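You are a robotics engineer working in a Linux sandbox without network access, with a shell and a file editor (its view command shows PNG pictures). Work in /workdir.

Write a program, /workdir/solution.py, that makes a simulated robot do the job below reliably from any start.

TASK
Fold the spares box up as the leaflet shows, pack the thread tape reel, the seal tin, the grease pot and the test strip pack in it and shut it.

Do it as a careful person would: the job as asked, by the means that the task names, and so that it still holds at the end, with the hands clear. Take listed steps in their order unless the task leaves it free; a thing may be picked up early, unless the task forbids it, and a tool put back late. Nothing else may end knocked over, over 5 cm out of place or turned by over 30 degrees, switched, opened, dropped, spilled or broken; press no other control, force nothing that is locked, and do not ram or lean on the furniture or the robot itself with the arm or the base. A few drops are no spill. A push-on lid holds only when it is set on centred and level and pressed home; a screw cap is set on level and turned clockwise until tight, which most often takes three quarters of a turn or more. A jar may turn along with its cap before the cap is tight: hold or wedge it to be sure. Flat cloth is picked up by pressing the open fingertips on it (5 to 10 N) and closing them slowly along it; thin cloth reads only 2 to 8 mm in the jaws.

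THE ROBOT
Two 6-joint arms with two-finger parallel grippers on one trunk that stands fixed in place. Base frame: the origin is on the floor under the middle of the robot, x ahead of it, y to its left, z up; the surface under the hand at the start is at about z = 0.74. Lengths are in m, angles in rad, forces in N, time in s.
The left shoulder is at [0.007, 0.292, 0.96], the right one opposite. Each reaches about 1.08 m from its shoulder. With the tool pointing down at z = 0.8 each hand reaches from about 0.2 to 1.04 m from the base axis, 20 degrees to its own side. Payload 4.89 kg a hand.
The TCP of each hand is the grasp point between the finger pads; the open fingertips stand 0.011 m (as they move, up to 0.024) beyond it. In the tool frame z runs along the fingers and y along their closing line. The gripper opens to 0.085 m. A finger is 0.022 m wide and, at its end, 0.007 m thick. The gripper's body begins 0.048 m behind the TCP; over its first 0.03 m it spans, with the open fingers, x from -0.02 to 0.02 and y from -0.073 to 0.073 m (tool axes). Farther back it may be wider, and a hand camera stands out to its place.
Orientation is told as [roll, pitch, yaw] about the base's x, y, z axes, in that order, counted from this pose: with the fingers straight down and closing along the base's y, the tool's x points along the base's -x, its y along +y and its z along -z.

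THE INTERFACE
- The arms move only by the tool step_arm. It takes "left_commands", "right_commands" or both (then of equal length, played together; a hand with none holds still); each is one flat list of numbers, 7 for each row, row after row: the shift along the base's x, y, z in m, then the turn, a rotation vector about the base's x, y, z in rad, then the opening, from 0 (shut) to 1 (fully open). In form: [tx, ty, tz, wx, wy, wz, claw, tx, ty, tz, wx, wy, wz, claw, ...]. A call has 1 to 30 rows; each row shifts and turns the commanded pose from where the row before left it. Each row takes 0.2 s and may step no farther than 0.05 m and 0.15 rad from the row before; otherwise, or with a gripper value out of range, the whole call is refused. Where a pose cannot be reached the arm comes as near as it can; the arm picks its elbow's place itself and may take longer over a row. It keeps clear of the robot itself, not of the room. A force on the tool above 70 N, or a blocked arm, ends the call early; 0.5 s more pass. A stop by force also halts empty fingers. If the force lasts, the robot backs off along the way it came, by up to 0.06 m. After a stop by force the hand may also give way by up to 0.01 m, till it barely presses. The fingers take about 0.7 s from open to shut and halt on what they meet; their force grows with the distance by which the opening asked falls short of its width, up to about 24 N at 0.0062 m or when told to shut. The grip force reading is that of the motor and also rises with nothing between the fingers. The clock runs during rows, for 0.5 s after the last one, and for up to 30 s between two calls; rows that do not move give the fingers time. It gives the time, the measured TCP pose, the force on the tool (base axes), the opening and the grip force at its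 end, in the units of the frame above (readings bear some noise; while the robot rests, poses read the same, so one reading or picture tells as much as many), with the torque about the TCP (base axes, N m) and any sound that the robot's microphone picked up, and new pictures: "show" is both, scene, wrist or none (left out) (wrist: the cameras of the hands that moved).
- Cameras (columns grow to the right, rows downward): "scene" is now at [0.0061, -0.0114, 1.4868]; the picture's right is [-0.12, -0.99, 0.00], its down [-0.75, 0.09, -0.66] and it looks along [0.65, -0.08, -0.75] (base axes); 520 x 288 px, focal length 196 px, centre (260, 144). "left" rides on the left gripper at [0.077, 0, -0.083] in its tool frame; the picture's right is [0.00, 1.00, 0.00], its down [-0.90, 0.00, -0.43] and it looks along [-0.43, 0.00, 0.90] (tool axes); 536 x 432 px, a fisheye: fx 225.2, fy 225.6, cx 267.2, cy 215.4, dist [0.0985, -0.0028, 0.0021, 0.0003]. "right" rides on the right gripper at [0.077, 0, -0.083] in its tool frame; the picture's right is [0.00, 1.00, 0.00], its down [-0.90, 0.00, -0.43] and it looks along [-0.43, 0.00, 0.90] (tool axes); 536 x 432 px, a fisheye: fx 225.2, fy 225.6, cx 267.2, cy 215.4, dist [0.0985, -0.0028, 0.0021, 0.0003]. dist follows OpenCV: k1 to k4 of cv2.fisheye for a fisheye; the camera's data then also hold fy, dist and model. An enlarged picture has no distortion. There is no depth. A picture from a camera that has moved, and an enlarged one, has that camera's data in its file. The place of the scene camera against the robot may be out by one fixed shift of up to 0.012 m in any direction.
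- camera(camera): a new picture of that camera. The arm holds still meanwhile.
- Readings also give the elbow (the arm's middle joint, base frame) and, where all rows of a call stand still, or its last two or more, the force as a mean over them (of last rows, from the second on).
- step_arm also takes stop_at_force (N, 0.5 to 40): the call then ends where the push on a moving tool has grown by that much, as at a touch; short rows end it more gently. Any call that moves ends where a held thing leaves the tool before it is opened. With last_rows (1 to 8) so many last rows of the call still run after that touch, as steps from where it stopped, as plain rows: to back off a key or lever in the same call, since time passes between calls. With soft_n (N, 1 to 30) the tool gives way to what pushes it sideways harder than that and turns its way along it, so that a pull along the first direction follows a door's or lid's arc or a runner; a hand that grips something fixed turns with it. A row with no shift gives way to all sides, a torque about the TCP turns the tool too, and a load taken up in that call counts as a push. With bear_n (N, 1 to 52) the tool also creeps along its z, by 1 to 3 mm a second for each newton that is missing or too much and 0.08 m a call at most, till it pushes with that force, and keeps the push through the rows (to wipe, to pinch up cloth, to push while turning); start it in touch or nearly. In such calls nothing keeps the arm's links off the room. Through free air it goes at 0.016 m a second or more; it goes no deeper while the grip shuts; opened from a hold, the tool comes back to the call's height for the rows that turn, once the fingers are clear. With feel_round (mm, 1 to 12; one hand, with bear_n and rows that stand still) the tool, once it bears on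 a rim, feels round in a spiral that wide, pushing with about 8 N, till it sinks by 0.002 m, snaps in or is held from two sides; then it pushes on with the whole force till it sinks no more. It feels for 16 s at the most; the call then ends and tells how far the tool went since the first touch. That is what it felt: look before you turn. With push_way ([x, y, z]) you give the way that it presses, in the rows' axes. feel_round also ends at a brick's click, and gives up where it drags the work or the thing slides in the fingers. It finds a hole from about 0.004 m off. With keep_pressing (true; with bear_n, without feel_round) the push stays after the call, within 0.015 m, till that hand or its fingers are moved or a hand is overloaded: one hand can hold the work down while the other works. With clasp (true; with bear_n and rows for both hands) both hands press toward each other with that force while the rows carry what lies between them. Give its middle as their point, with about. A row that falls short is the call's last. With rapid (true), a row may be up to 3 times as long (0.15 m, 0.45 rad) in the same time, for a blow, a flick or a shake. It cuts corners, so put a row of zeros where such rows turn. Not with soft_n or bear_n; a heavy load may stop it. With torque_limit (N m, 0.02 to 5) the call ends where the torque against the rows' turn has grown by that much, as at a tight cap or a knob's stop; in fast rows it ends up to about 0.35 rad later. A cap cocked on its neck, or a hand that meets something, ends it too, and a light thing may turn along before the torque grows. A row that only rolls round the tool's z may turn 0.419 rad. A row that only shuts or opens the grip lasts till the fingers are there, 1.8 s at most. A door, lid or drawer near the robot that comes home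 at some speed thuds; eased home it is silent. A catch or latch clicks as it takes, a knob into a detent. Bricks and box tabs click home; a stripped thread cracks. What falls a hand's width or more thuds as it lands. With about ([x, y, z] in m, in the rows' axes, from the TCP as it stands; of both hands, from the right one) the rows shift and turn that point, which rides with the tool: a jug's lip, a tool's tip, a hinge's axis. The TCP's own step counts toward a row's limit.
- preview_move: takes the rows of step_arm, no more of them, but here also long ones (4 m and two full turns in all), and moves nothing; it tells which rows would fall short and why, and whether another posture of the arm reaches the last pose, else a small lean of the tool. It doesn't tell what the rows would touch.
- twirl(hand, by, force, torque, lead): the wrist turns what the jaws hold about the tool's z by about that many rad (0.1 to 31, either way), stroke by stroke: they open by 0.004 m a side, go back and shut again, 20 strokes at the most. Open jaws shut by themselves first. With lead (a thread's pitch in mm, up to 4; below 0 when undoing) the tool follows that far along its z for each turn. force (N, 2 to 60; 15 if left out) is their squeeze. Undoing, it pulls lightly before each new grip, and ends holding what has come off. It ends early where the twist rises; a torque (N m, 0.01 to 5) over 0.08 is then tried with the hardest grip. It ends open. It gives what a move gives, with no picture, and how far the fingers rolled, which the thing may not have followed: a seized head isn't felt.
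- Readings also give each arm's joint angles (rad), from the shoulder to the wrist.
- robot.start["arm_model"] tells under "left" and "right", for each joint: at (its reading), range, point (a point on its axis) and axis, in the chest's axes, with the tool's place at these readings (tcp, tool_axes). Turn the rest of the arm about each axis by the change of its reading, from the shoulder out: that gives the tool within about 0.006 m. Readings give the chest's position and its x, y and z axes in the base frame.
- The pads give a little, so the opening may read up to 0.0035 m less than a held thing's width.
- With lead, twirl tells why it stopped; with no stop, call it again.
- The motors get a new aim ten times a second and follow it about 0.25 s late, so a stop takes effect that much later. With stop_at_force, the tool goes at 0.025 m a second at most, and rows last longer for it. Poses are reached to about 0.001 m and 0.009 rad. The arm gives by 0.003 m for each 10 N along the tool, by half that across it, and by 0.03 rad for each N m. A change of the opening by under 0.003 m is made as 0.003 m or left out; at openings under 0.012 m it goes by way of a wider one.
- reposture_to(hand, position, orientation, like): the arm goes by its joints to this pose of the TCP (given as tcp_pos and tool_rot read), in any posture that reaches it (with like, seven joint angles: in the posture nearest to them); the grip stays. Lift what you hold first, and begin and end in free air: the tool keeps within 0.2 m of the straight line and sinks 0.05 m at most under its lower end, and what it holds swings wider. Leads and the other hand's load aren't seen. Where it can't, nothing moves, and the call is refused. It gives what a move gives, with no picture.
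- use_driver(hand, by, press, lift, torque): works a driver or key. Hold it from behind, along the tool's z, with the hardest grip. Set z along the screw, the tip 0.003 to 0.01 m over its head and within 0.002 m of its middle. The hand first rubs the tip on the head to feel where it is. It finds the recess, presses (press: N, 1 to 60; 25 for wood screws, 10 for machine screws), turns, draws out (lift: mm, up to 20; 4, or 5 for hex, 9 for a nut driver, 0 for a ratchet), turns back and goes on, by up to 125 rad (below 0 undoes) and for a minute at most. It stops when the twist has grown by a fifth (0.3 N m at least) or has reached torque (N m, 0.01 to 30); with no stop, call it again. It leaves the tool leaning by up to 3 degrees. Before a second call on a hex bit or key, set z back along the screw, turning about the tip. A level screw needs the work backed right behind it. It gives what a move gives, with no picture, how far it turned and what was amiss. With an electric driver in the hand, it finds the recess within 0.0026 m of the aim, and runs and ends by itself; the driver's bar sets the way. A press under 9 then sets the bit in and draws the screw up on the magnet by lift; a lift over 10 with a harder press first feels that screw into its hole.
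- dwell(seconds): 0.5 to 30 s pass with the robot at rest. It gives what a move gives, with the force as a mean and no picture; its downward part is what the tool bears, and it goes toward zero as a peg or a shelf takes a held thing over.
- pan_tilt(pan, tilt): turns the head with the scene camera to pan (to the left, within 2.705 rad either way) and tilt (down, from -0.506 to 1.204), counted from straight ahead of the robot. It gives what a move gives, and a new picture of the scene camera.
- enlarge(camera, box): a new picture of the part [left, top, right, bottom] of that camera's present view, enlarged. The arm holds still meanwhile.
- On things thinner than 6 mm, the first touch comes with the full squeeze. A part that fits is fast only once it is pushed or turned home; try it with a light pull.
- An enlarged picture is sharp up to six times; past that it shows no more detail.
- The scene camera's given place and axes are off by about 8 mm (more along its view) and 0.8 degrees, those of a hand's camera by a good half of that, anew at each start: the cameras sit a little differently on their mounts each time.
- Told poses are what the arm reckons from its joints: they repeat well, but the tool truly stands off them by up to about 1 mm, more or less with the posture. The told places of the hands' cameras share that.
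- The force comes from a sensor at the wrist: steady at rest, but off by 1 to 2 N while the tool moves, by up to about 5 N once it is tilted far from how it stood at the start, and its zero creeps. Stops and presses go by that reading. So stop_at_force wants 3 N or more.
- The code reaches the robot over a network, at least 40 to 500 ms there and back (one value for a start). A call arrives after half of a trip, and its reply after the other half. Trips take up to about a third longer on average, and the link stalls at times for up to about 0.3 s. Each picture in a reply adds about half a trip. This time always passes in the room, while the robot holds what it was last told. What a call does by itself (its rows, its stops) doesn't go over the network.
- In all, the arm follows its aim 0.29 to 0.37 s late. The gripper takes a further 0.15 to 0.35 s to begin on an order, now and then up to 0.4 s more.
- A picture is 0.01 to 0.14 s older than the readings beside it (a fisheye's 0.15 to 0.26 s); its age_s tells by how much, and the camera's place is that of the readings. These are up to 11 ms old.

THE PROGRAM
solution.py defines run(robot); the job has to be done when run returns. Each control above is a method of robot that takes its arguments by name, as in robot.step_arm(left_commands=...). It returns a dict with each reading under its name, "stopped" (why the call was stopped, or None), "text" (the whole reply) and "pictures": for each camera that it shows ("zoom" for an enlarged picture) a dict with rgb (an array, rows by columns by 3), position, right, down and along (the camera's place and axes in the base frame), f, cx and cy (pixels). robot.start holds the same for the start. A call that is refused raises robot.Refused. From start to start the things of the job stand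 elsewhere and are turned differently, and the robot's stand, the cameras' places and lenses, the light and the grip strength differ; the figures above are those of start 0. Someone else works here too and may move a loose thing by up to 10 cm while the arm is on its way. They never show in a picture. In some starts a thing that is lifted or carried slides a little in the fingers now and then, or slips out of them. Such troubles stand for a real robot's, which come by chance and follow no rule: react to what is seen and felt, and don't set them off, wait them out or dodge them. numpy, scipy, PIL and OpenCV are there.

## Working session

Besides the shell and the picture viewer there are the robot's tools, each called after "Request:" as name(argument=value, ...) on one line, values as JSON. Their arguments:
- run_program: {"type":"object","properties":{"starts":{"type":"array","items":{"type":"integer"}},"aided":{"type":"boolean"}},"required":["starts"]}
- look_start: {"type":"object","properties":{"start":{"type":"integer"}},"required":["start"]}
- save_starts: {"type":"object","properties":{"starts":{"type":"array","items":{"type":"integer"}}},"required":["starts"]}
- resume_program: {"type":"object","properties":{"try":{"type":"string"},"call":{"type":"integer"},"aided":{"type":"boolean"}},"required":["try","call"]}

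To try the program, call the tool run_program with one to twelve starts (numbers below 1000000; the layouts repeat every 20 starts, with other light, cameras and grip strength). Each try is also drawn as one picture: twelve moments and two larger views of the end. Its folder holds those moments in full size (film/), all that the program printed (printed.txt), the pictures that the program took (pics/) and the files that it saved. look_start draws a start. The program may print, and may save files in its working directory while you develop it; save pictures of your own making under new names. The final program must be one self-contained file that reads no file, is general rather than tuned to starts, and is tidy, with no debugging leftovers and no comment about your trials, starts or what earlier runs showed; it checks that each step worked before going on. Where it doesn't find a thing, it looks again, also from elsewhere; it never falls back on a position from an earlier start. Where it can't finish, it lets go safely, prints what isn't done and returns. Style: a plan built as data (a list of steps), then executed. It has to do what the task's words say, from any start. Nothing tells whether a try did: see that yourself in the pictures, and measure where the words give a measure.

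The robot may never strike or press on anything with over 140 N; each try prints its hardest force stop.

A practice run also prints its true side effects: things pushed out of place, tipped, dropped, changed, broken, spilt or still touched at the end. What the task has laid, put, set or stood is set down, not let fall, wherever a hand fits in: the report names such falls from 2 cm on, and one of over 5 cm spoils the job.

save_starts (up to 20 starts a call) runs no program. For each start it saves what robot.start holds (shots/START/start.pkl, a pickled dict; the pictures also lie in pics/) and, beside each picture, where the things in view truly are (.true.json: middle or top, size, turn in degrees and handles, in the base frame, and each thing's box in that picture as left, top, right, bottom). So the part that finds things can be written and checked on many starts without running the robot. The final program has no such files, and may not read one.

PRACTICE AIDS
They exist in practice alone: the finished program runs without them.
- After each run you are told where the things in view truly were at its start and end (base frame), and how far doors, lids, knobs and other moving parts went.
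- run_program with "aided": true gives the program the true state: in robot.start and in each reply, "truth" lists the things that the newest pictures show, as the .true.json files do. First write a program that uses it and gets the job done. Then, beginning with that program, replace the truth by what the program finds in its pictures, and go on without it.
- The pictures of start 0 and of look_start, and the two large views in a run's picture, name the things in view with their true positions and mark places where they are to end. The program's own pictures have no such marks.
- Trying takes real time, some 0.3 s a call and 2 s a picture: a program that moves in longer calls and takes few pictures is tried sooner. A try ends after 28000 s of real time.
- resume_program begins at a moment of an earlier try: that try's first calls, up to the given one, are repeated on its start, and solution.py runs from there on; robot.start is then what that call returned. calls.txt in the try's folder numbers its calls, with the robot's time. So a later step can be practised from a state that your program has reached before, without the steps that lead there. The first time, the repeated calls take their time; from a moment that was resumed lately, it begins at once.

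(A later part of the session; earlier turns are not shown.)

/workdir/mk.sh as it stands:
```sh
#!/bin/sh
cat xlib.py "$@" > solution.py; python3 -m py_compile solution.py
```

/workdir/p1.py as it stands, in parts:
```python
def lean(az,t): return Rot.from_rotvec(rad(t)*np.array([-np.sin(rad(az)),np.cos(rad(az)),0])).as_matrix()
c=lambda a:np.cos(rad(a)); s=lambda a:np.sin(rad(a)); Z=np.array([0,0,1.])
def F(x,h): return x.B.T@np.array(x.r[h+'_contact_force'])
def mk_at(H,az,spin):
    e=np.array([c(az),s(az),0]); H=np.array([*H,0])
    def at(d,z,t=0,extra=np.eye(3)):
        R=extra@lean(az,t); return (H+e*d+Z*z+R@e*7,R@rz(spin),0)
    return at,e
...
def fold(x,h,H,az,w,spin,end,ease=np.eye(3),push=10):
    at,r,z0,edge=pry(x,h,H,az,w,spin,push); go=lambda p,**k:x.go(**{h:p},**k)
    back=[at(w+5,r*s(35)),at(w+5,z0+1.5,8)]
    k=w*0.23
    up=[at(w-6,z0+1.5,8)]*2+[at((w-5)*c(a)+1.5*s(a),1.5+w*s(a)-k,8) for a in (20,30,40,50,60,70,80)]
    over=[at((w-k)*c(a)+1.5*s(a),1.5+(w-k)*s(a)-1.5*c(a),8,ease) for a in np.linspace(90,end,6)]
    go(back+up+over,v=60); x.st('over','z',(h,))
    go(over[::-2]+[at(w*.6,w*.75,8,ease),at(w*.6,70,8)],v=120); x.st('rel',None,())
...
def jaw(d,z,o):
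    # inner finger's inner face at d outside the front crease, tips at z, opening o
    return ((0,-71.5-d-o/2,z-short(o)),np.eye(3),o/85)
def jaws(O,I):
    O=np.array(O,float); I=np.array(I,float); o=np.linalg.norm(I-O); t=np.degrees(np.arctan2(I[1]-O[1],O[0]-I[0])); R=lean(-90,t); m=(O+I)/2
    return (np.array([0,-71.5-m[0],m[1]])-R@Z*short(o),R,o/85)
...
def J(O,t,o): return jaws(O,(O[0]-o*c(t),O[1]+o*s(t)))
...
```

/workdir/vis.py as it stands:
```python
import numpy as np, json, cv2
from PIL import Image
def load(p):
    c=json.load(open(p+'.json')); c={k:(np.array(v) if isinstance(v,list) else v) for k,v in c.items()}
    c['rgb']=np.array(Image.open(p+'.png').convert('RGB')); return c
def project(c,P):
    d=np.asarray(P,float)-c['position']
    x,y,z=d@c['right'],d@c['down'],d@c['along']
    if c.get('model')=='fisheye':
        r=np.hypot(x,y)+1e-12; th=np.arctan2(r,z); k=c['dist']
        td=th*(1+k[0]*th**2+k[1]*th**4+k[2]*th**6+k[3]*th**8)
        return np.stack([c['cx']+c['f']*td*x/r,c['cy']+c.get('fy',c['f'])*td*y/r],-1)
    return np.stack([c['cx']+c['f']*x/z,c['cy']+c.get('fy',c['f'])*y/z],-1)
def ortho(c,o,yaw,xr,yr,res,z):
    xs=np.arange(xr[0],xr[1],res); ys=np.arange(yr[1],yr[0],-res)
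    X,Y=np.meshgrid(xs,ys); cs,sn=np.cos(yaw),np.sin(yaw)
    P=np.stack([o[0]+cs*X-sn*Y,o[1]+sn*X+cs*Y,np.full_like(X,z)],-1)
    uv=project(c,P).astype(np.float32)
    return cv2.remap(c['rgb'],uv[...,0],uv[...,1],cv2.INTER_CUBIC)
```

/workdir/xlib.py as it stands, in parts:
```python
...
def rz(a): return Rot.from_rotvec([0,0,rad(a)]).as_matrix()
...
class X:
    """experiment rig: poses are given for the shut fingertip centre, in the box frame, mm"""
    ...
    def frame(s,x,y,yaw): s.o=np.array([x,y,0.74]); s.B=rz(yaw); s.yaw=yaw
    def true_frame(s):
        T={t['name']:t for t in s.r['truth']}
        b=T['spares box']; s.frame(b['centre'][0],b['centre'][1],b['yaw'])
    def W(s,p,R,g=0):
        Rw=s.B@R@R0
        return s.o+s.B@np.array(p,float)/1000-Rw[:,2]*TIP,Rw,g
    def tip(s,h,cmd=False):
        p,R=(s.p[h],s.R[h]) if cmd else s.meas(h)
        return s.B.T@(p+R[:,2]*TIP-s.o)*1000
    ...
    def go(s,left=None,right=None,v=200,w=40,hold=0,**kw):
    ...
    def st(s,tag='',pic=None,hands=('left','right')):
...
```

Request:
resume_program(try="015_start9", call=48, aided=true)

```text
start 9: the program ran to its end; ended at 160 s after 31 calls; force stops 0; side effects: sb box is still touched; sb box inner is still touched; picture: runs/020_start9/film.png
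truly, at the start (base frame, m): spares box middle [0.627, 0.001, 0.741], turned 0.0 degrees; thread tape reel middle [0.667, -0.489, 0.752], turned 63.0 degrees; spares box inside top [0.627, 0.002, 0.743], turned 0.0 degrees; seal tin middle [0.709, -0.404, 0.753], turned 63.0 degrees; grease pot middle [0.577, -0.445, 0.753], turned 63.0 degrees; test strip pack middle [0.615, -0.357, 0.752], turned 63.0 degrees; spares box left side middle [0.522, 0.001, 0.741], turned to -0.0 degrees (shut 90.0, open 0.0); spares box left front ear middle [0.522, -0.096, 0.741], turned to -0.0 degrees (shut 90.0, open 0.0); spares box left back ear middle [0.523, 0.096, 0.741], turned to 0.0 degrees (shut 90.0, open 0.0); spares box front wall middle [0.627, -0.095, 0.741], turned to -0.0 degrees (shut 90.0, open 0.0); spares box wall top middle [0.627, -0.121, 0.741], turned to -0.0 degrees (shut 90.0, open 0.0); spares box inner wall middle [0.626, -0.148, 0.741], turned to 0.0 degrees (shut 90.0, open 0.0); spares box back wall middle [0.628, 0.096, 0.741], turned to -0.0 degrees (shut 90.0, open 0.0); spares box left lid wing middle [0.533, 0.189, 0.741], turned to 0.0 degrees (shut 90.0, open 0.0); spares box right side middle [0.732, 0.0, 0.741], turned to -0.0 degrees (shut 90.0, open 0.0); spares box right front ear middle [0.732, -0.097, 0.741], turned to -0.0 degrees (shut 90.0, open 0.0)
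truly, at the end (base frame, m): spares box middle [0.629, 0.043, 0.741], turned 0.0 degrees; thread tape reel middle [0.667, -0.489, 0.752], turned 63.0 degrees; spares box inside top [0.629, 0.045, 0.743], turned 0.0 degrees; seal tin middle [0.709, -0.404, 0.753], turned 63.0 degrees; grease pot middle [0.577, -0.445, 0.753], turned 63.0 degrees; test strip pack middle [0.615, -0.357, 0.752], turned 63.0 degrees; spares box inner wall middle [0.63, -0.073, 0.8], turned to 20.7 degrees (shut 90.0, open 0.0); spares box wall top middle [0.63, -0.067, 0.774], turned to 20.3 degrees (shut 90.0, open 0.0); spares box front wall middle [0.63, -0.047, 0.756], turned to 39.1 degrees (shut 90.0, open 0.0); spares box right side middle [0.721, 0.043, 0.763], turned to 65.9 degrees (shut 90.0, open 0.0); spares box left side middle [0.538, 0.043, 0.763], turned to 65.8 degrees (shut 90.0, open 0.0); spares box right back ear middle [0.696, 0.115, 0.774], turned to 82.0 degrees (shut 90.0, open 0.0); spares box right front ear middle [0.696, -0.037, 0.774], turned to 66.8 degrees (shut 90.0, open 0.0); spares box left front ear middle [0.563, -0.036, 0.774], turned to 68.2 degrees (shut 90.0, open 0.0); spares box back wall middle [0.629, 0.138, 0.742], turned to 0.0 degrees (shut 90.0, open 0.0); spares box left back ear middle [0.562, 0.115, 0.774], turned to 80.4 degrees (shut 90.0, open 0.0)
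truly, parts that move: spares box left side turns from 90 (shut) to 0 (open) degrees: -0 at the start, -0 to 68.6 on the way, 65.8 at the end; spares box left front ear turns from 90 (shut) to 0 (open) degrees: -0 at the start, -0 to 95.8 on the way, 68.2 at the end; spares box left back ear turns from 90 (shut) to 0 (open) degrees: 0 at the start, 0 to 80.8 on the way, 80.4 at the end; spares box front wall turns from 90 (shut) to 0 (open) degrees: -0 at the start, -0 to 81.2 on the way, 39.1 at the end; spares box wall top turns from 90 (shut) to 0 (open) degrees: -0 at the start, -0 to 40.7 on the way, 20.3 at the end; spares box inner wall turns from 90 (shut) to 0 (open) degrees: 0 at the start, 0 to 40.2 on the way, 20.7 at the end; spares box back wall turns from 90 (shut) to 0 (open) degrees: -0 at the start, -0 to 0.6 on the way, 0 at the end; spares box left lid wing turns from 90 (shut) to 0 (open) degrees: 0 at the start, 0 to 0 on the way, 0 at the end
raised t114 R[0.8,-49.1,61.6] F[0.4,-4.8,4.2] LS=65 RS=65 LFE=85 RFE=85 LBE=81 RBE=82 FW=81 WT=14 IW=8 box[0,0,1] 0 tilt0
66 o64/60 g10 t117 R[0.6,-60.4,59.3] F[-3.1,-5.5,15.0] LS=65 RS=65 LFE=83 RFE=83 LBE=81 RBE=82 FW=77 WT=22 IW=15 box[0,0,1] 0 tilt0
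50 o61/58 g6 t121 R[1.0,-56.2,52.1] F[-3.1,-3.4,11.1] LS=65 RS=66 LFE=86 RFE=86 LBE=81 RBE=82 FW=76 WT=35 IW=24 box[0,0,1] 0 tilt0
35 o57/55 g8 t123 R[0.7,-52.9,44.7] F[-1.7,-1.5,9.4] LS=68 RS=68 LFE=96 RFE=95 LBE=81 RBE=82 FW=78 WT=36 IW=40 box[1,0,1] 0 tilt0
   | stopped in row 5 (right hand): the held thing left the tool; the commanded pose is now the measured one
20 o52/52 g1 t125 R[0.8,-53.0,33.3] F[0.1,-2.0,1.1] LS=69 RS=69 LFE=82 RFE=82 LBE=81 RBE=82 FW=71 WT=17 IW=20 box[1,2,2] 0 tilt0
8 o50/50 g1 t128 R[-0.3,-52.6,27.3] F[1.2,-1.5,0.2] LS=68 RS=69 LFE=80 RFE=80 LBE=81 RBE=82 FW=68 WT=17 IW=20 box[0,9,2] 0 tilt0
rel o67/66 g1 t133 R[-0.3,-58.9,61.6] F[-2.5,-1.3,2.0] LS=67 RS=67 LFE=76 RFE=76 LBE=81 RBE=82 FW=62 WT=17 IW=20 BW=0 box[1,10,2] 0 tilt1
   | stopped in row 4 (right hand): the held thing left the tool; the commanded pose is now the measured one
out o52/52 g0 t138 R[-0.0,-72.8,58.0] F[-0.8,-0.4,2.5] LS=66 RS=66 LFE=68 RFE=67 LBE=80 RBE=82 FW=43 WT=13 IW=17 box[0,24,1] 0 tilt0
(-19, 76)o50/50 g0 t140 R[-0.3,-62.7,52.7] F[-1.1,-0.5,2.7] LS=66 RS=66 LFE=68 RFE=67 LBE=80 RBE=82 FW=45 WT=13 IW=17 box[0,26,2] 0 tilt0
(-26, 64)o46/47 g0 t142 R[0.3,-60.3,46.1] F[-1.1,0.1,2.9] LS=66 RS=66 LFE=68 RFE=67 LBE=80 RBE=82 FW=43 WT=13 IW=17 box[0,27,2] 0 tilt0
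(-29, 54)o42/42 g0 t144 R[0.2,-59.0,40.4] F[-0.7,-0.1,1.8] LS=66 RS=66 LFE=68 RFE=67 LBE=80 RBE=82 FW=42 WT=13 IW=17 box[0,28,1] 0 tilt0
(-33, 47)o40/40 g0 t146 R[0.1,-55.9,36.4] F[-0.3,-0.9,1.0] LS=66 RS=66 LFE=68 RFE=67 LBE=80 RBE=82 FW=44 WT=14 IW=17 box[-1,31,2] 0 tilt0
(-33, 37)o36/35 g0 t148 R[0.2,-54.8,30.8] F[-0.7,0.0,1.2] LS=66 RS=66 LFE=68 RFE=67 LBE=80 RBE=82 FW=43 WT=15 IW=17 box[-1,35,2] 0 tilt0
(-24, 24)o26/25 g0 t151 R[0.2,-60.4,23.0] F[0.5,-0.7,1.7] LS=66 RS=66 LFE=68 RFE=67 LBE=80 RBE=82 FW=42 WT=18 IW=22 box[-1,40,2] 0 tilt0
(-14, 18)o18/15 g8 t153 R[-0.0,-64.3,19.9] F[0.3,0.5,4.5] LS=66 RS=66 LFE=68 RFE=67 LBE=80 RBE=82 FW=35 WT=28 IW=27 box[-1,41,2] 0 tilt0
(-8, 17)o14/9 g18 t156 R[0.3,-65.7,20.7] F[0.4,2.4,8.5] LS=66 RS=66 LFE=68 RFE=67 LBE=80 RBE=82 FW=35 WT=41 IW=23 box[-1,39,2] 0 tilt0
end t159 R[-0.3,-68.1,79.5] F[0.5,-0.7,0.0] LS=66 RS=66 LFE=68 RFE=67 LBE=80 RBE=82 FW=39 WT=20 IW=21 box[-1,40,1] 0 tilt0
```

```bash
cd /workdir
cat > e2.py <<'EOF'
def run(robot):
    x=X(robot); x.frame(0.629,0.001,0); h='right'; go=lambda p,**k:x.go(right=p,**k); H=(h,)
    LH=lean(90,32)@rz(-90); x.p['left'],x.R['left'],_=x.W((0,25,-2),LH)
    g=lambda:f"o{x.r['right_opening']*1000:.0f}/{x.g[h]*85:.0f} g{x.r['right_grip_force']:.0f}"
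    x.go(left=[((0,25,20),LH,0),((0,-89,20),LH,0)],right=[((0,-185,80),np.eye(3),0)]); x.go(left=[((0,-89,-3),LH,0)],v=30); x.st('hold')
    fold(x,h,(0,-120),-90,49.5,0,140,ease=lean(-90,10))
    x.go(left=[((0,-89,20),LH,0),((0,15,20),LH,0)],right=[((0,-165,75),np.eye(3),0)]); x.go(left=[((0,15,-3),LH,0)],v=30); x.st('hold','z')
    x.true_frame()
    at,e=mk_at((0,-71.5),-90,0)
    go([at(85,70),at(85,1.5)]); go([at(46,1.5)],v=40); x.st('corner',None,H)
    go([at(47*c(a),1.5+46*s(a)) for a in (10,20,30,40)],v=30); x.st('40','z',H)
    if x.things['spares box front wall']['now']<15: return
    go([at(20,35),at(4,36)],v=40); x.st('up','z',H)
    go([at(30,30),at(70,35,10),at(85,50,50)],v=80)
    go([J((65,22),55,50)],hold=3); x.st('out '+g(),'z',H); x.true_frame()
    go([J((30,25),55,50)],v=60)
    for O,I in (((7,33),(-22,74)),((7,31),(-28,63)),((6,30),(-30,53)),((2,29),(-34,47)),((1,27),(-33,37)),((1,22),(-24,24)),((1,18),(-14,18)),((1,17),(-8,17))):
        if go([jaws(O,I)],v=30,w=25,hold=2): return
        x.st(str(I)+g(),'z' if I[1] in(53,37,24,17) else None,H)
        if F(x,h)[2]>35: return
    go([jaw(-16,19,25)],hold=3); go([jaw(-16,80,25)]); x.st('end','z',H)
EOF
./mk.sh p1.py e2.py
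```

```text
(no output)
```

Request:
resume_program(try="010_start9", call=37, aided=true)

```text
start 9: the program ran to its end; ended at 121 s after 17 calls; force stops 0; side effects: sb box is still touched; sb box inner is still touched; picture: runs/021_start9/film.png
truly, at the start (base frame, m): spares box middle [0.627, 0.001, 0.741], turned 0.0 degrees; thread tape reel middle [0.667, -0.489, 0.752], turned 63.0 degrees; spares box inside top [0.627, 0.002, 0.743], turned 0.0 degrees; seal tin middle [0.709, -0.404, 0.753], turned 63.0 degrees; grease pot middle [0.577, -0.445, 0.753], turned 63.0 degrees; test strip pack middle [0.615, -0.357, 0.752], turned 63.0 degrees; spares box left side middle [0.522, 0.001, 0.741], turned to -0.0 degrees (shut 90.0, open 0.0); spares box left front ear middle [0.522, -0.096, 0.741], turned to -0.0 degrees (shut 90.0, open 0.0); spares box left back ear middle [0.523, 0.096, 0.741], turned to 0.0 degrees (shut 90.0, open 0.0); spares box front wall middle [0.627, -0.095, 0.741], turned to -0.0 degrees (shut 90.0, open 0.0); spares box wall top middle [0.627, -0.121, 0.741], turned to -0.0 degrees (shut 90.0, open 0.0); spares box inner wall middle [0.626, -0.148, 0.741], turned to 0.0 degrees (shut 90.0, open 0.0); spares box back wall middle [0.628, 0.096, 0.741], turned to -0.0 degrees (shut 90.0, open 0.0); spares box left lid wing middle [0.533, 0.189, 0.741], turned to 0.0 degrees (shut 90.0, open 0.0); spares box right side middle [0.732, 0.0, 0.741], turned to -0.0 degrees (shut 90.0, open 0.0); spares box right front ear middle [0.732, -0.097, 0.741], turned to -0.0 degrees (shut 90.0, open 0.0)
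truly, at the end (base frame, m): spares box middle [0.631, 0.004, 0.741], turned 0.0 degrees; thread tape reel middle [0.667, -0.489, 0.752], turned 63.0 degrees; spares box inside top [0.631, 0.006, 0.743], turned 0.0 degrees; seal tin middle [0.709, -0.404, 0.753], turned 63.0 degrees; grease pot middle [0.577, -0.445, 0.753], turned 63.0 degrees; test strip pack middle [0.615, -0.357, 0.752], turned 63.0 degrees; spares box inner wall middle [0.63, -0.107, 0.767], turned to 107.8 degrees (shut 90.0, open 0.0); spares box wall top middle [0.63, -0.118, 0.747], turned to 12.8 degrees (shut 90.0, open 0.0); spares box front wall middle [0.63, -0.091, 0.744], turned to 5.6 degrees (shut 90.0, open 0.0); spares box back wall middle [0.632, 0.099, 0.742], turned to 0.0 degrees (shut 90.0, open 0.0); spares box left front ear middle [0.566, -0.074, 0.773], turned to 68.5 degrees (shut 90.0, open 0.0); spares box left back ear middle [0.567, 0.077, 0.773], turned to 80.8 degrees (shut 90.0, open 0.0); spares box right front ear middle [0.694, -0.076, 0.773], turned to 67.1 degrees (shut 90.0, open 0.0); spares box right back ear middle [0.696, 0.075, 0.772], turned to 82.4 degrees (shut 90.0, open 0.0); spares box left side middle [0.541, 0.005, 0.764], turned to 69.7 degrees (shut 90.0, open 0.0); spares box right side middle [0.72, 0.003, 0.764], turned to 70.7 degrees (shut 90.0, open 0.0)
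truly, parts that move: spares box left side turns from 90 (shut) to 0 (open) degrees: -0 at the start, -0 to 69.7 on the way, 69.7 at the end; spares box left front ear turns from 90 (shut) to 0 (open) degrees: -0 at the start, -0 to 72.9 on the way, 68.5 at the end; spares box left back ear turns from 90 (shut) to 0 (open) degrees: 0 at the start, 0 to 80.8 on the way, 80.8 at the end; spares box front wall turns from 90 (shut) to 0 (open) degrees: -0 at the start, -0 to 5.6 on the way, 5.6 at the end; spares box wall top turns from 90 (shut) to 0 (open) degrees: -0 at the start, -0 to 21 on the way, 12.8 at the end; spares box inner wall turns from 90 (shut) to 0 (open) degrees: 0 at the start, 0 to 124.6 on the way, 107.8 at the end; spares box back wall turns from 90 (shut) to 0 (open) degrees: -0 at the start, -0.1 to -0 on the way, 0 at the end; spares box left lid wing turns from 90 (shut) to 0 (open) degrees: 0 at the start, 0 to 0 on the way, 0 at the end
hold t92 L[-1.3,-87.9,8.0] F[-6.0,2.1,25.1] R[0.4,-184.7,79.9] F[-0.3,0.0,-0.1] LS=70 RS=71 LFE=68 RFE=67 LBE=81 RBE=82 box[0,0,2] 0 tilt0
pry z0=0.0 fz=6.3 [(43.0, 13.4, 0.1)] edge=47.5 f=10.8 t100 LS=70 RS=71 LFE=68 RFE=67 LBE=81 RBE=82 WT=21 IW=18 box[0,1,2] 0 tilt0
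over t105 R[0.9,-100.2,27.5] F[0.5,-8.1,6.7] LS=70 RS=71 LFE=72 RFE=72 LBE=81 RBE=82 WT=17 IW=121 box[1,3,2] 0 tilt0
rel t109 LS=70 RS=71 LFE=68 RFE=67 LBE=81 RBE=82 WT=8 IW=65 box[1,2,2] 0 tilt0
hold t113 L[-1.7,16.0,8.1] F[-7.1,1.7,28.0] R[-0.1,-165.5,75.0] F[0.4,0.2,-0.1] LS=70 RS=71 LFE=68 RFE=67 LBE=81 RBE=82 WT=8 IW=65 box[1,2,1] 0 tilt0
corner t118 R[-0.0,-130.2,3.2] F[0.8,-15.1,5.2] LS=70 RS=71 LFE=73 RFE=73 LBE=81 RBE=82 WT=16 IW=125 box[1,1,1] 0 tilt0
40 t120 R[-0.3,-115.0,31.3] F[-0.4,-2.1,0.6] LS=70 RS=71 LFE=68 RFE=67 LBE=81 RBE=82 FW=6 WT=13 IW=108 box[1,1,1] 0 tilt0
```

```bash
cd /workdir && tail -9 runs/021*/calls.txt && cat > e2.py <<'EOF'
def run(robot):
    x=X(robot); x.frame(0.630,0.003,0); h='right'; go=lambda p,**k:x.go(right=p,**k); H=(h,)
    g=lambda:f"o{x.r['right_opening']*1000:.0f}/{x.g[h]*85:.0f} g{x.r['right_grip_force']:.0f}"
    at,e=mk_at((0,-71.5),-90,0)
    go([at(85,70),at(85,6)]); go([at(62,0),at(48,-0.3)],v=40,hold=1); x.st('corner',None,H)
    go([at(48*c(a)+2*s(a),1.8+48*s(a)-2*c(a)) for a in (10,20,30,40,50)],v=30); x.st('50','z',H)
    if x.things['spares box front wall']['now']<15: return
    go([at(48,40),at(75,25),at(75,4),at(50,4),at(38,17),at(20,29),at(4,34)],v=60); x.st('up','z',H)
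    go([at(30,27),at(70,30,10),at(85,50,50)],v=80)
    go([J((65,22),55,50)],hold=3); x.st('out '+g(),'z',H); x.true_frame()
    go([J((30,25),55,50)],v=60)
    for O,I in (((7,33),(-22,74)),((7,31),(-27,63)),((6,30),(-28,53)),((2,29),(-31,47)),((1,27),(-30,37)),((1,22),(-24,24)),((1,18),(-14,18)),((1,17),(-8,17))):
        if go([jaws(O,I)],v=30,w=25,hold=2): return
        x.st(str(I)+g(),'z' if I[1] in(53,37,24,17) else None,H)
        if F(x,h)[2]>35: return
    go([jaw(-16,19,25)],hold=3); go([jaw(-16,80,25)]); x.st('end','z',H)
EOF
./mk.sh p1.py e2.py
```

```text
46 106.2 s enlarge
47 108.8 s step_arm
48 111.5 s step_arm
49 113.3 s step_arm
50 113.6 s enlarge
51 115.5 s step_arm
52 117.6 s step_arm
53 120.2 s step_arm
54 120.6 s enlarge
```

Request:
resume_program(try="021_start9", call=50, aided=true)

```text
start 9: the program ran to its end; ended at 123 s after 5 calls; force stops 0; side effects: sb box is still touched; sb box inner is still touched; picture: runs/022_start9/film.png
truly, at the start (base frame, m): spares box middle [0.627, 0.001, 0.741], turned 0.0 degrees; thread tape reel middle [0.667, -0.489, 0.752], turned 63.0 degrees; spares box inside top [0.627, 0.002, 0.743], turned 0.0 degrees; seal tin middle [0.709, -0.404, 0.753], turned 63.0 degrees; grease pot middle [0.577, -0.445, 0.753], turned 63.0 degrees; test strip pack middle [0.615, -0.357, 0.752], turned 63.0 degrees; spares box left side middle [0.522, 0.001, 0.741], turned to -0.0 degrees (shut 90.0, open 0.0); spares box left front ear middle [0.522, -0.096, 0.741], turned to -0.0 degrees (shut 90.0, open 0.0); spares box left back ear middle [0.523, 0.096, 0.741], turned to 0.0 degrees (shut 90.0, open 0.0); spares box front wall middle [0.627, -0.095, 0.741], turned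 to -0.0 degrees (shut 90.0, open 0.0); spares box wall top middle [0.627, -0.121, 0.741], turned to -0.0 degrees (shut 90.0, open 0.0); spares box inner wall middle [0.626, -0.148, 0.741], turned to 0.0 degrees (shut 90.0, open 0.0); spares box back wall middle [0.628, 0.096, 0.741], turned to -0.0 degrees (shut 90.0, open 0.0); spares box left lid wing middle [0.533, 0.189, 0.741], turned to 0.0 degrees (shut 90.0, open 0.0); spares box right side middle [0.732, 0.0, 0.741], turned to -0.0 degrees (shut 90.0, open 0.0); spares box right front ear middle [0.732, -0.097, 0.741], turned to -0.0 degrees (shut 90.0, open 0.0)
truly, at the end (base frame, m): spares box middle [0.631, 0.004, 0.741], turned 0.0 degrees; thread tape reel middle [0.667, -0.489, 0.752], turned 63.0 degrees; spares box inside top [0.631, 0.005, 0.743], turned 0.0 degrees; seal tin middle [0.709, -0.404, 0.753], turned 63.0 degrees; grease pot middle [0.577, -0.445, 0.753], turned 63.0 degrees; test strip pack middle [0.615, -0.357, 0.752], turned 63.0 degrees; spares box inner wall middle [0.631, -0.107, 0.767], turned to 108.1 degrees (shut 90.0, open 0.0); spares box wall top middle [0.631, -0.118, 0.747], turned to 12.6 degrees (shut 90.0, open 0.0); spares box front wall middle [0.631, -0.091, 0.744], turned to 5.5 degrees (shut 90.0, open 0.0); spares box back wall middle [0.632, 0.099, 0.742], turned to 0.0 degrees (shut 90.0, open 0.0); spares box right front ear middle [0.695, -0.076, 0.773], turned to 67.1 degrees (shut 90.0, open 0.0); spares box left back ear middle [0.567, 0.077, 0.773], turned to 80.8 degrees (shut 90.0, open 0.0); spares box left front ear middle [0.567, -0.075, 0.773], turned to 68.5 degrees (shut 90.0, open 0.0); spares box right back ear middle [0.696, 0.075, 0.772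], turned to 82.4 degrees (shut 90.0, open 0.0); spares box left side middle [0.542, 0.004, 0.764], turned to 69.7 degrees (shut 90.0, open 0.0); spares box right side middle [0.721, 0.003, 0.764], turned to 70.7 degrees (shut 90.0, open 0.0)
truly, parts that move: spares box left side turns from 90 (shut) to 0 (open) degrees: -0 at the start, -0 to 69.7 on the way, 69.7 at the end; spares box left front ear turns from 90 (shut) to 0 (open) degrees: -0 at the start, -0 to 71.7 on the way, 68.5 at the end; spares box left back ear turns from 90 (shut) to 0 (open) degrees: 0 at the start, 0 to 80.8 on the way, 80.8 at the end; spares box front wall turns from 90 (shut) to 0 (open) degrees: -0 at the start, -0 to 5.5 on the way, 5.5 at the end; spares box wall top turns from 90 (shut) to 0 (open) degrees: -0 at the start, -0 to 21 on the way, 12.6 at the end; spares box inner wall turns from 90 (shut) to 0 (open) degrees: 0 at the start, 0 to 125.5 on the way, 108.1 at the end; spares box back wall turns from 90 (shut) to 0 (open) degrees: -0 at the start, -0.1 to -0 on the way, 0 at the end; spares box left lid wing turns from 90 (shut) to 0 (open) degrees: 0 at the start, 0 to 0 on the way, 0 at the end
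corner t118 R[1.7,-131.5,2.2] F[-0.8,-15.6,7.2] LS=70 RS=71 LFE=72 RFE=72 LBE=81 RBE=82 WT=13 IW=126 box[1,1,1] 0 tilt0
50 t122 R[0.6,-110.7,37.5] F[1.2,-2.2,0.4] LS=70 RS=71 LFE=68 RFE=67 LBE=81 RBE=82 FW=6 WT=13 IW=108 box[1,1,1] 0 tilt0
```

```bash
cd /workdir && R=$(ls -d runs/* | tail -1); ls $R/film $R/pics; python3 -c "
from PIL import Image
import glob
for f in sorted(glob.glob('$R/film/*'))[:2]: print(f,Image.open(f).size)"
```

```text
runs/022_start9/film:
00_84s.png
01_90s.png
02_90s.png
03_95s.png
04_105s.png
05_105s.png
06_112s.png
07_112s.png
08_119s.png
09_122s.png
10_122s.png
11_123s.png

runs/022_start9/pics:
071_zoom.json
071_zoom.png
076_scene.json
076_scene.png
077_zoom.json
077_zoom.png
runs/022_start9/film/00_84s.png (640, 400)
runs/022_start9/film/01_90s.png (640, 400)
```

View /workdir/runs/022_start9/film.png

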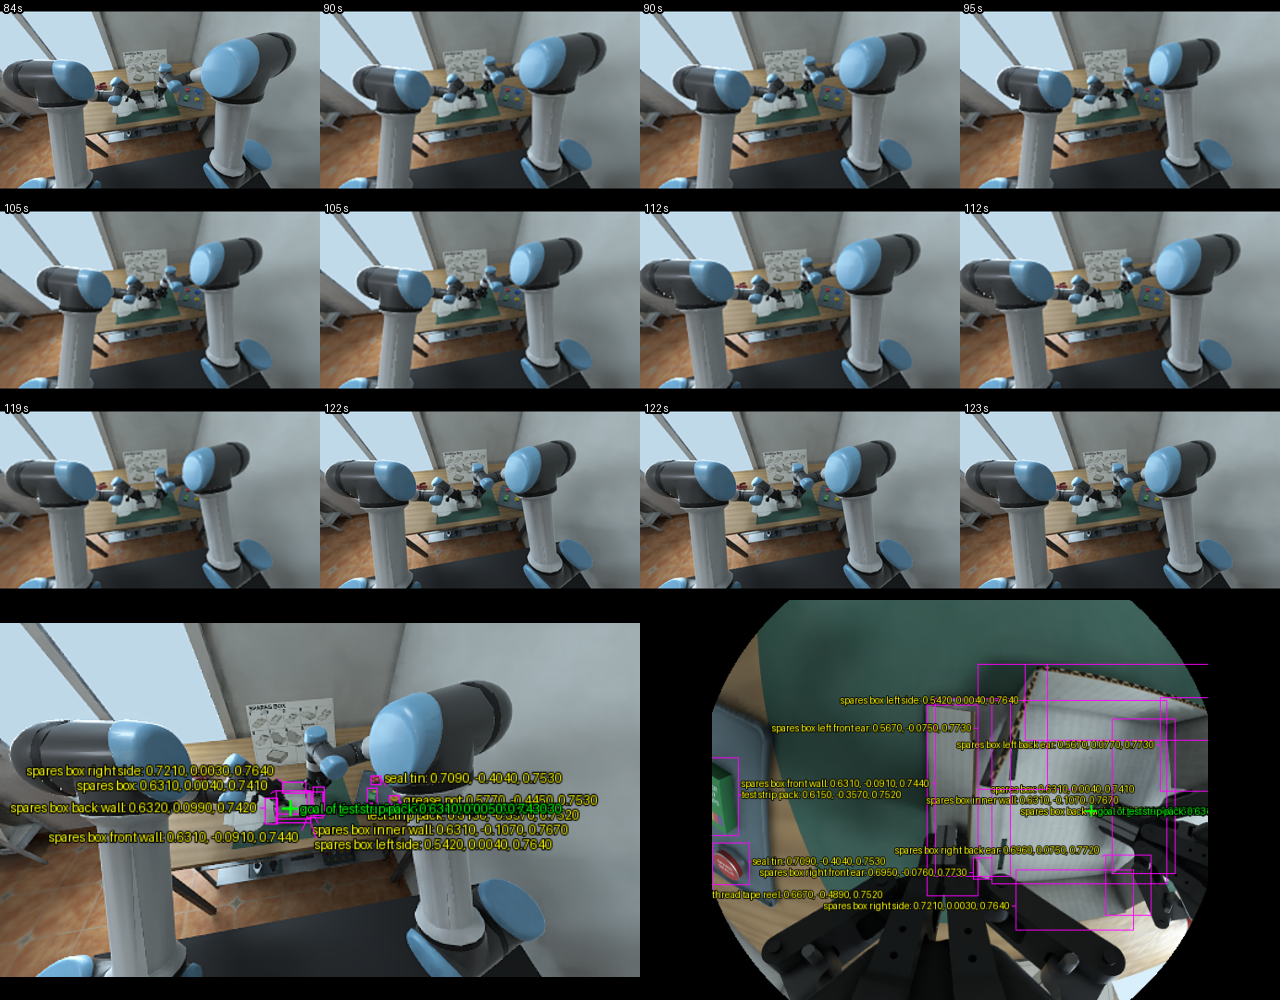

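```bash
cd /workdir && cat > e3.py <<'EOF'
def run(robot):
    x=X(robot); x.frame(0.33,-0.25,0); h='right'; go=lambda p,**k:x.go(right=p,**k)
    for spin in (0,90):
        R=rz(spin); x0=0 if spin==0 else e0-25
        go([((x0,0,60),R,0)],hold=3); out=[]
        for d in (1.5,3,6,10,15,20,27,35,45,55,65):
            go([((x0,0,-d),R,0)],hold=2); f0=F(x,h)
            go([((x0+110,0,-d),R,0)],v=25,stop_at_force=4)
            t=x.tip(h); f=F(x,h)-f0
            go([(t+[2.5,0,0],R,0)],hold=2); t=x.tip(h); f=F(x,h)-f0
            out.append(f"z{t[2]:.1f} x{t[0]:.1f} F{f[0]:.1f},{f[2]:.1f}"); x0=t[0]-16
            if d==3: e0=t[0]
            go([((x0,0,-d),R,0)])
        go([((x0,0,60),R,0)])
        print(spin,' | '.join(out))
X.extra=lambda s:None
EOF
./mk.sh p1.py e3.py; python3 - <<'EOF'
import sys; sys.path.insert(0,'/workdir')
from vis import *
import glob
p=glob.glob('/workdir/shots/9/pics/*scene.png')[0][:-4]; c=load(p)
for X in np.arange(.3,.5,.02):
    u,v=project(c,[X,-.2,.74]); print(round(X,2),c['rgb'][int(v),int(u)],end='; ')
EOF
```

```text
0.3 [48 33 24]; 0.32 [49 38 27]; 0.34 [34 37 40]; 0.36 [17 22 21]; 0.38 [12 17 17]; 0.4 [55 59 59]; 0.42 [60 56 49]; 0.44 [117 107  85]; 0.46 [118 108  85]; 0.48 [54 87 82]; 
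```

Request:
run_program(starts=[9], aided=true)

```text
start 9: the program ran to its end; ended at 153 s after 92 calls; force stops 2, the hardest at 81 N; side effects: none; picture: runs/023_start9/film.png
truly, at the start (base frame, m): spares box middle [0.627, 0.001, 0.741], turned 0.0 degrees; thread tape reel middle [0.667, -0.489, 0.752], turned 63.0 degrees; spares box inside top [0.627, 0.002, 0.743], turned 0.0 degrees; seal tin middle [0.709, -0.404, 0.753], turned 63.0 degrees; grease pot middle [0.577, -0.445, 0.753], turned 63.0 degrees; test strip pack middle [0.615, -0.357, 0.752], turned 63.0 degrees; spares box left side middle [0.522, 0.001, 0.741], turned to -0.0 degrees (shut 90.0, open 0.0); spares box left front ear middle [0.522, -0.096, 0.741], turned to -0.0 degrees (shut 90.0, open 0.0); spares box left back ear middle [0.523, 0.096, 0.741], turned to 0.0 degrees (shut 90.0, open 0.0); spares box front wall middle [0.627, -0.095, 0.741], turned to -0.0 degrees (shut 90.0, open 0.0); spares box wall top middle [0.627, -0.121, 0.741], turned to -0.0 degrees (shut 90.0, open 0.0); spares box inner wall middle [0.626, -0.148, 0.741], turned to 0.0 degrees (shut 90.0, open 0.0); spares box back wall middle [0.628, 0.096, 0.741], turned to -0.0 degrees (shut 90.0, open 0.0); spares box left lid wing middle [0.533, 0.189, 0.741], turned to 0.0 degrees (shut 90.0, open 0.0); spares box right side middle [0.732, 0.0, 0.741], turned to -0.0 degrees (shut 90.0, open 0.0); spares box right front ear middle [0.732, -0.097, 0.741], turned to -0.0 degrees (shut 90.0, open 0.0)
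truly, at the end (base frame, m): spares box middle [0.627, 0.001, 0.741], turned 0.0 degrees; thread tape reel middle [0.667, -0.489, 0.752], turned 63.0 degrees; spares box inside top [0.627, 0.002, 0.743], turned 0.0 degrees; seal tin middle [0.709, -0.404, 0.753], turned 63.0 degrees; grease pot middle [0.577, -0.445, 0.753], turned 63.0 degrees; test strip pack middle [0.615, -0.357, 0.752], turned 63.0 degrees; spares box left front ear middle [0.522, -0.096, 0.741], turned to -0.0 degrees (shut 90.0, open 0.0); spares box left side middle [0.522, 0.001, 0.741], turned to -0.0 degrees (shut 90.0, open 0.0); spares box left back ear middle [0.523, 0.096, 0.741], turned to 0.0 degrees (shut 90.0, open 0.0); spares box inner wall middle [0.626, -0.148, 0.741], turned to 0.0 degrees (shut 90.0, open 0.0); spares box front wall middle [0.627, -0.095, 0.741], turned to -0.0 degrees (shut 90.0, open 0.0); spares box wall top middle [0.627, -0.121, 0.741], turned to -0.0 degrees (shut 90.0, open 0.0); goods tray middle [0.627, -0.413, 0.745], turned 63.0 degrees; spares box back wall middle [0.628, 0.096, 0.741], turned to -0.0 degrees (shut 90.0, open 0.0); spares box left lid wing middle [0.533, 0.189, 0.741], turned to 0.0 degrees (shut 90.0, open 0.0); spares box right side middle [0.732, 0.0, 0.741], turned to -0.0 degrees (shut 90.0, open 0.0)
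truly, parts that move: spares box left side turns from 90 (shut) to 0 (open) degrees: -0 at the start, -0 to -0 on the way, -0 at the end; spares box left front ear turns from 90 (shut) to 0 (open) degrees: -0 at the start, -0 to -0 on the way, -0 at the end; spares box left back ear turns from 90 (shut) to 0 (open) degrees: 0 at the start, 0 to 0 on the way, 0 at the end; spares box front wall turns from 90 (shut) to 0 (open) degrees: -0 at the start, -0 to -0 on the way, -0 at the end; spares box wall top turns from 90 (shut) to 0 (open) degrees: -0 at the start, -0 to -0 on the way, -0 at the end; spares box inner wall turns from 90 (shut) to 0 (open) degrees: 0 at the start, 0 to 0 on the way, 0 at the end; spares box back wall turns from 90 (shut) to 0 (open) degrees: -0 at the start, -0 to -0 on the way, -0 at the end; spares box left lid wing turns from 90 (shut) to 0 (open) degrees: 0 at the start, 0 to 0 on the way, 0 at the end
0 z-1.8 x69.2 F-5.5,1.1 | z-3.1 x69.2 F-6.0,1.3 | z-5.9 x69.4 F-6.1,1.9 | z-9.9 x69.2 F-5.5,1.7 | z-15.0 x69.4 F-7.0,0.8 | z-20.0 x69.2 F-5.8,1.9 | z-26.5 x69.1 F-5.7,1.3 | z-35.2 x69.3 F-6.5,0.1 | z-44.5 x66.4 F-6.1,1.1 | z-55.5 x65.0 F-6.4,0.5 | z-65.2 x63.3 F-6.6,0.1
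90 z-1.7 x74.3 F-8.8,1.7 | z-2.7 x74.2 F-6.2,1.6 | z-6.3 x69.5 F-6.9,1.8 | z-8.9 x68.6 F-5.9,1.3 | z-16.0 x67.8 F-9.7,1.5 | z-20.1 x67.8 F-6.6,1.4 | z-26.4 x67.3 F-5.0,0.9 | z-34.9 x66.8 F-6.4,-0.5 | z-41.6 x60.1 F-4.7,3.9 | z-54.3 x44.4 F-5.5,0.7 | z-64.3 x36.4 F-9.2,4.0
```

```bash
cd /workdir
awk '{printf "%s:%s ",$1,$2} NF>4{print $0}' runs/023*/calls.txt | cut -c1-1200; ls runs/023*/film
```

```text
1:3.0 2:4.9 3:9.0 4:10.6 5:11.8 6:13.5 7:15.5 8:17.1 9:18.4 10:19.9 11:21.9 12:23.5 13:24.7 14:26.2 15:28.2 16:29.9 17:31.1 18:32.7 19:34.7 20:36.3 21:37.5 22:39.2 23:41.2 24:42.8 25:44.1 26:45.6 27:47.6 28:49.2 29:50.5 30:52.1 31:54.0 32:55.6 33:56.9 34:58.5 35:60.3 36:61.9 37:63.0 38:64.6 39:66.6 40:68.2 41:69.4 42:71.0 43:72.8 44:74.4 45:75.6 46:77.4 47:81.5 48:83.3 49:85.9 50:87.4 51:88.6 52:90.2 53:92.2 54:93.8 55:95.0 56:96.7 57:98.5 58:100.1 59:101.3 60:102.9 61:104.8 62:106.5 63:107.7 64:109.4 65:111.3 66:112.9 67:114.1 68:115.7 69:117.7 70:119.2 71:120.5 72:122.0 73:124.0 74:125.6 75:126.8 76:128.4 77:130.4 78:132.0 79:133.2 80:134.8 81:136.3 82:138.0 83:139.2 84:140.8 85:142.2 86:143.8 87:145.0 88:146.6 89:148.4 90:149.9 91:151.2 92:153.0 
00_0s.png
01_15s.png
02_28s.png
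03_41s.png
04_54s.png
05_67s.png
06_87s.png
07_100s.png
08_113s.png
09_126s.png
10_141s.png
11_153s.png
```

```bash
cd /workdir && sed -i 's/def mk_at(H,az,spin):/def mk_at(H,az,spin,half=7):/; s/R@e\*7,R@rz/R@e*half,R@rz/' p1.py && cat > e2.py <<'EOF'
def run(robot):
    x=X(robot); x.frame(0.630,0.003,0); h='right'; go=lambda p,**k:x.go(right=p,**k); H=(h,)
    g=lambda:f"o{x.r['right_opening']*1000:.0f}/{x.g[h]*85:.0f} g{x.r['right_grip_force']:.0f}"
    at,e=mk_at((0,-71.5),-90,90,11)
    go([at(85,70),at(85,6)]); go([at(62,0),at(48,-0.3)],v=40,hold=1); x.st('corner',None,H)
    go([at(48*c(a)+2*s(a),1.8+48*s(a)-2*c(a)) for a in (10,20,30,40)],v=30); x.st('40',None,H)
    if x.things['spares box front wall']['now']<15: return
    go([at(20,32),at(4,32)],v=40); x.st('up','z',H)
    go([at(30,27),at(70,30,10)],v=80); at,e=mk_at((0,-71.5),-90,0); go([at(85,50,50)])
    go([J((65,22),55,50)],hold=3); x.st('out '+g(),'z',H); x.true_frame()
    go([J((30,25),55,50)],v=60)
    for O,I in (((7,33),(-22,74)),((7,31),(-27,63)),((6,30),(-28,53)),((2,29),(-31,47)),((1,27),(-30,37)),((1,22),(-24,24)),((1,18),(-14,18)),((1,17),(-8,17))):
        if go([jaws(O,I)],v=30,w=25,hold=2): return
        x.st(str(I)+g(),'z' if I[1] in(53,37,24,17) else None,H)
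        if F(x,h)[2]>35: return
    go([jaw(-16,19,25)],hold=3); go([jaw(-16,80,25)]); x.st('end','z',H)
EOF
./mk.sh p1.py e2.py
```

```text
(no output)
```

Request:
resume_program(try="021_start9", call=50, aided=true)

```text
start 9: the program ran to its end; ended at 141 s after 13 calls; force stops 0; side effects: sb box is still touched; sb box inner is still touched; picture: runs/024_start9/film.png
truly, at the start (base frame, m): spares box middle [0.627, 0.001, 0.741], turned 0.0 degrees; thread tape reel middle [0.667, -0.489, 0.752], turned 63.0 degrees; spares box inside top [0.627, 0.002, 0.743], turned 0.0 degrees; seal tin middle [0.709, -0.404, 0.753], turned 63.0 degrees; grease pot middle [0.577, -0.445, 0.753], turned 63.0 degrees; test strip pack middle [0.615, -0.357, 0.752], turned 63.0 degrees; spares box left side middle [0.522, 0.001, 0.741], turned to -0.0 degrees (shut 90.0, open 0.0); spares box left front ear middle [0.522, -0.096, 0.741], turned to -0.0 degrees (shut 90.0, open 0.0); spares box left back ear middle [0.523, 0.096, 0.741], turned to 0.0 degrees (shut 90.0, open 0.0); spares box front wall middle [0.627, -0.095, 0.741], turned to -0.0 degrees (shut 90.0, open 0.0); spares box wall top middle [0.627, -0.121, 0.741], turned to -0.0 degrees (shut 90.0, open 0.0); spares box inner wall middle [0.626, -0.148, 0.741], turned to 0.0 degrees (shut 90.0, open 0.0); spares box back wall middle [0.628, 0.096, 0.741], turned to -0.0 degrees (shut 90.0, open 0.0); spares box left lid wing middle [0.533, 0.189, 0.741], turned to 0.0 degrees (shut 90.0, open 0.0); spares box right side middle [0.732, 0.0, 0.741], turned to -0.0 degrees (shut 90.0, open 0.0); spares box right front ear middle [0.732, -0.097, 0.741], turned to -0.0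 degrees (shut 90.0, open 0.0)
truly, at the end (base frame, m): spares box middle [0.632, 0.005, 0.741], turned -1.0 degrees; thread tape reel middle [0.667, -0.489, 0.752], turned 63.0 degrees; spares box inside top [0.632, 0.006, 0.743], turned -1.0 degrees; grease pot middle [0.577, -0.445, 0.753], turned 63.0 degrees; test strip pack middle [0.615, -0.357, 0.752], turned 63.0 degrees; spares box wall top middle [0.632, -0.072, 0.792], turned to 7.3 degrees (shut 90.0, open 0.0); spares box inner wall middle [0.632, -0.05, 0.804], turned to 67.0 degrees (shut 90.0, open 0.0); spares box front wall middle [0.632, -0.069, 0.765], turned to 83.9 degrees (shut 90.0, open 0.0); spares box left front ear middle [0.567, -0.058, 0.775], turned to 98.9 degrees (shut 90.0, open 0.0); spares box right front ear middle [0.696, -0.06, 0.775], turned to 98.7 degrees (shut 90.0, open 0.0); spares box back wall middle [0.633, 0.1, 0.741], turned to 0.0 degrees (shut 90.0, open 0.0); spares box left back ear middle [0.566, 0.078, 0.773], turned to 80.7 degrees (shut 90.0, open 0.0); spares box right back ear middle [0.7, 0.076, 0.773], turned to 82.3 degrees (shut 90.0, open 0.0); spares box left side middle [0.541, 0.006, 0.763], turned to 66.4 degrees (shut 90.0, open 0.0); spares box right side middle [0.723, 0.004, 0.763], turned to 66.6 degrees (shut 90.0, open 0.0); spares box lid middle [0.634, 0.19, 0.742], turned to 0.0 degrees (shut 90.0, open 0.0)
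truly, parts that move: spares box left side turns from 90 (shut) to 0 (open) degrees: -0 at the start, -0 to 69.7 on the way, 66.4 at the end; spares box left front ear turns from 90 (shut) to 0 (open) degrees: -0 at the start, -0 to 99.1 on the way, 98.9 at the end; spares box left back ear turns from 90 (shut) to 0 (open) degrees: 0 at the start, 0 to 80.8 on the way, 80.7 at the end; spares box front wall turns from 90 (shut) to 0 (open) degrees: -0 at the start, -0 to 84.1 on the way, 83.9 at the end; spares box wall top turns from 90 (shut) to 0 (open) degrees: -0 at the start, -0 to 10.3 on the way, 7.3 at the end; spares box inner wall turns from 90 (shut) to 0 (open) degrees: 0 at the start, 0 to 85.4 on the way, 67 at the end; spares box back wall turns from 90 (shut) to 0 (open) degrees: -0 at the start, -0 to -0 on the way, 0 at the end; spares box left lid wing turns from 90 (shut) to 0 (open) degrees: 0 at the start, 0 to 0 on the way, 0 at the end
corner t120 R[-0.1,-135.3,0.3] F[1.2,-17.1,2.9] LS=70 RS=71 LFE=68 RFE=67 LBE=81 RBE=82 WT=10 IW=85 box[1,2,1] 0 tilt0
40 t122 R[-0.1,-123.1,32.7] F[0.7,-9.1,3.2] LS=70 RS=71 LFE=68 RFE=67 LBE=81 RBE=82 FW=37 WT=10 IW=67 box[1,2,1] 0 tilt0
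up t124 R[-0.4,-87.0,33.3] F[1.4,-4.2,2.7] LS=66 RS=66 LFE=94 RFE=93 LBE=81 RBE=82 FW=84 WT=7 IW=58 box[1,2,1] 0 tilt0
out o50/50 g0 t134 R[-0.0,-118.6,40.4] F[-1.1,-0.2,3.0] LS=66 RS=66 LFE=68 RFE=67 LBE=81 RBE=82 FW=42 WT=7 IW=58 box[2,2,1] -1 tilt0
(-22, 74)o50/50 g2 t139 R[0.1,-61.8,51.5] F[-1.1,-3.7,2.1] LS=66 RS=66 LFE=88 RFE=88 LBE=81 RBE=82 FW=77 WT=7 IW=66 box[0,0,1] 0 tilt0
   | stopped in row 4 (right hand): the held thing left the tool; the commanded pose is now the measured one
```

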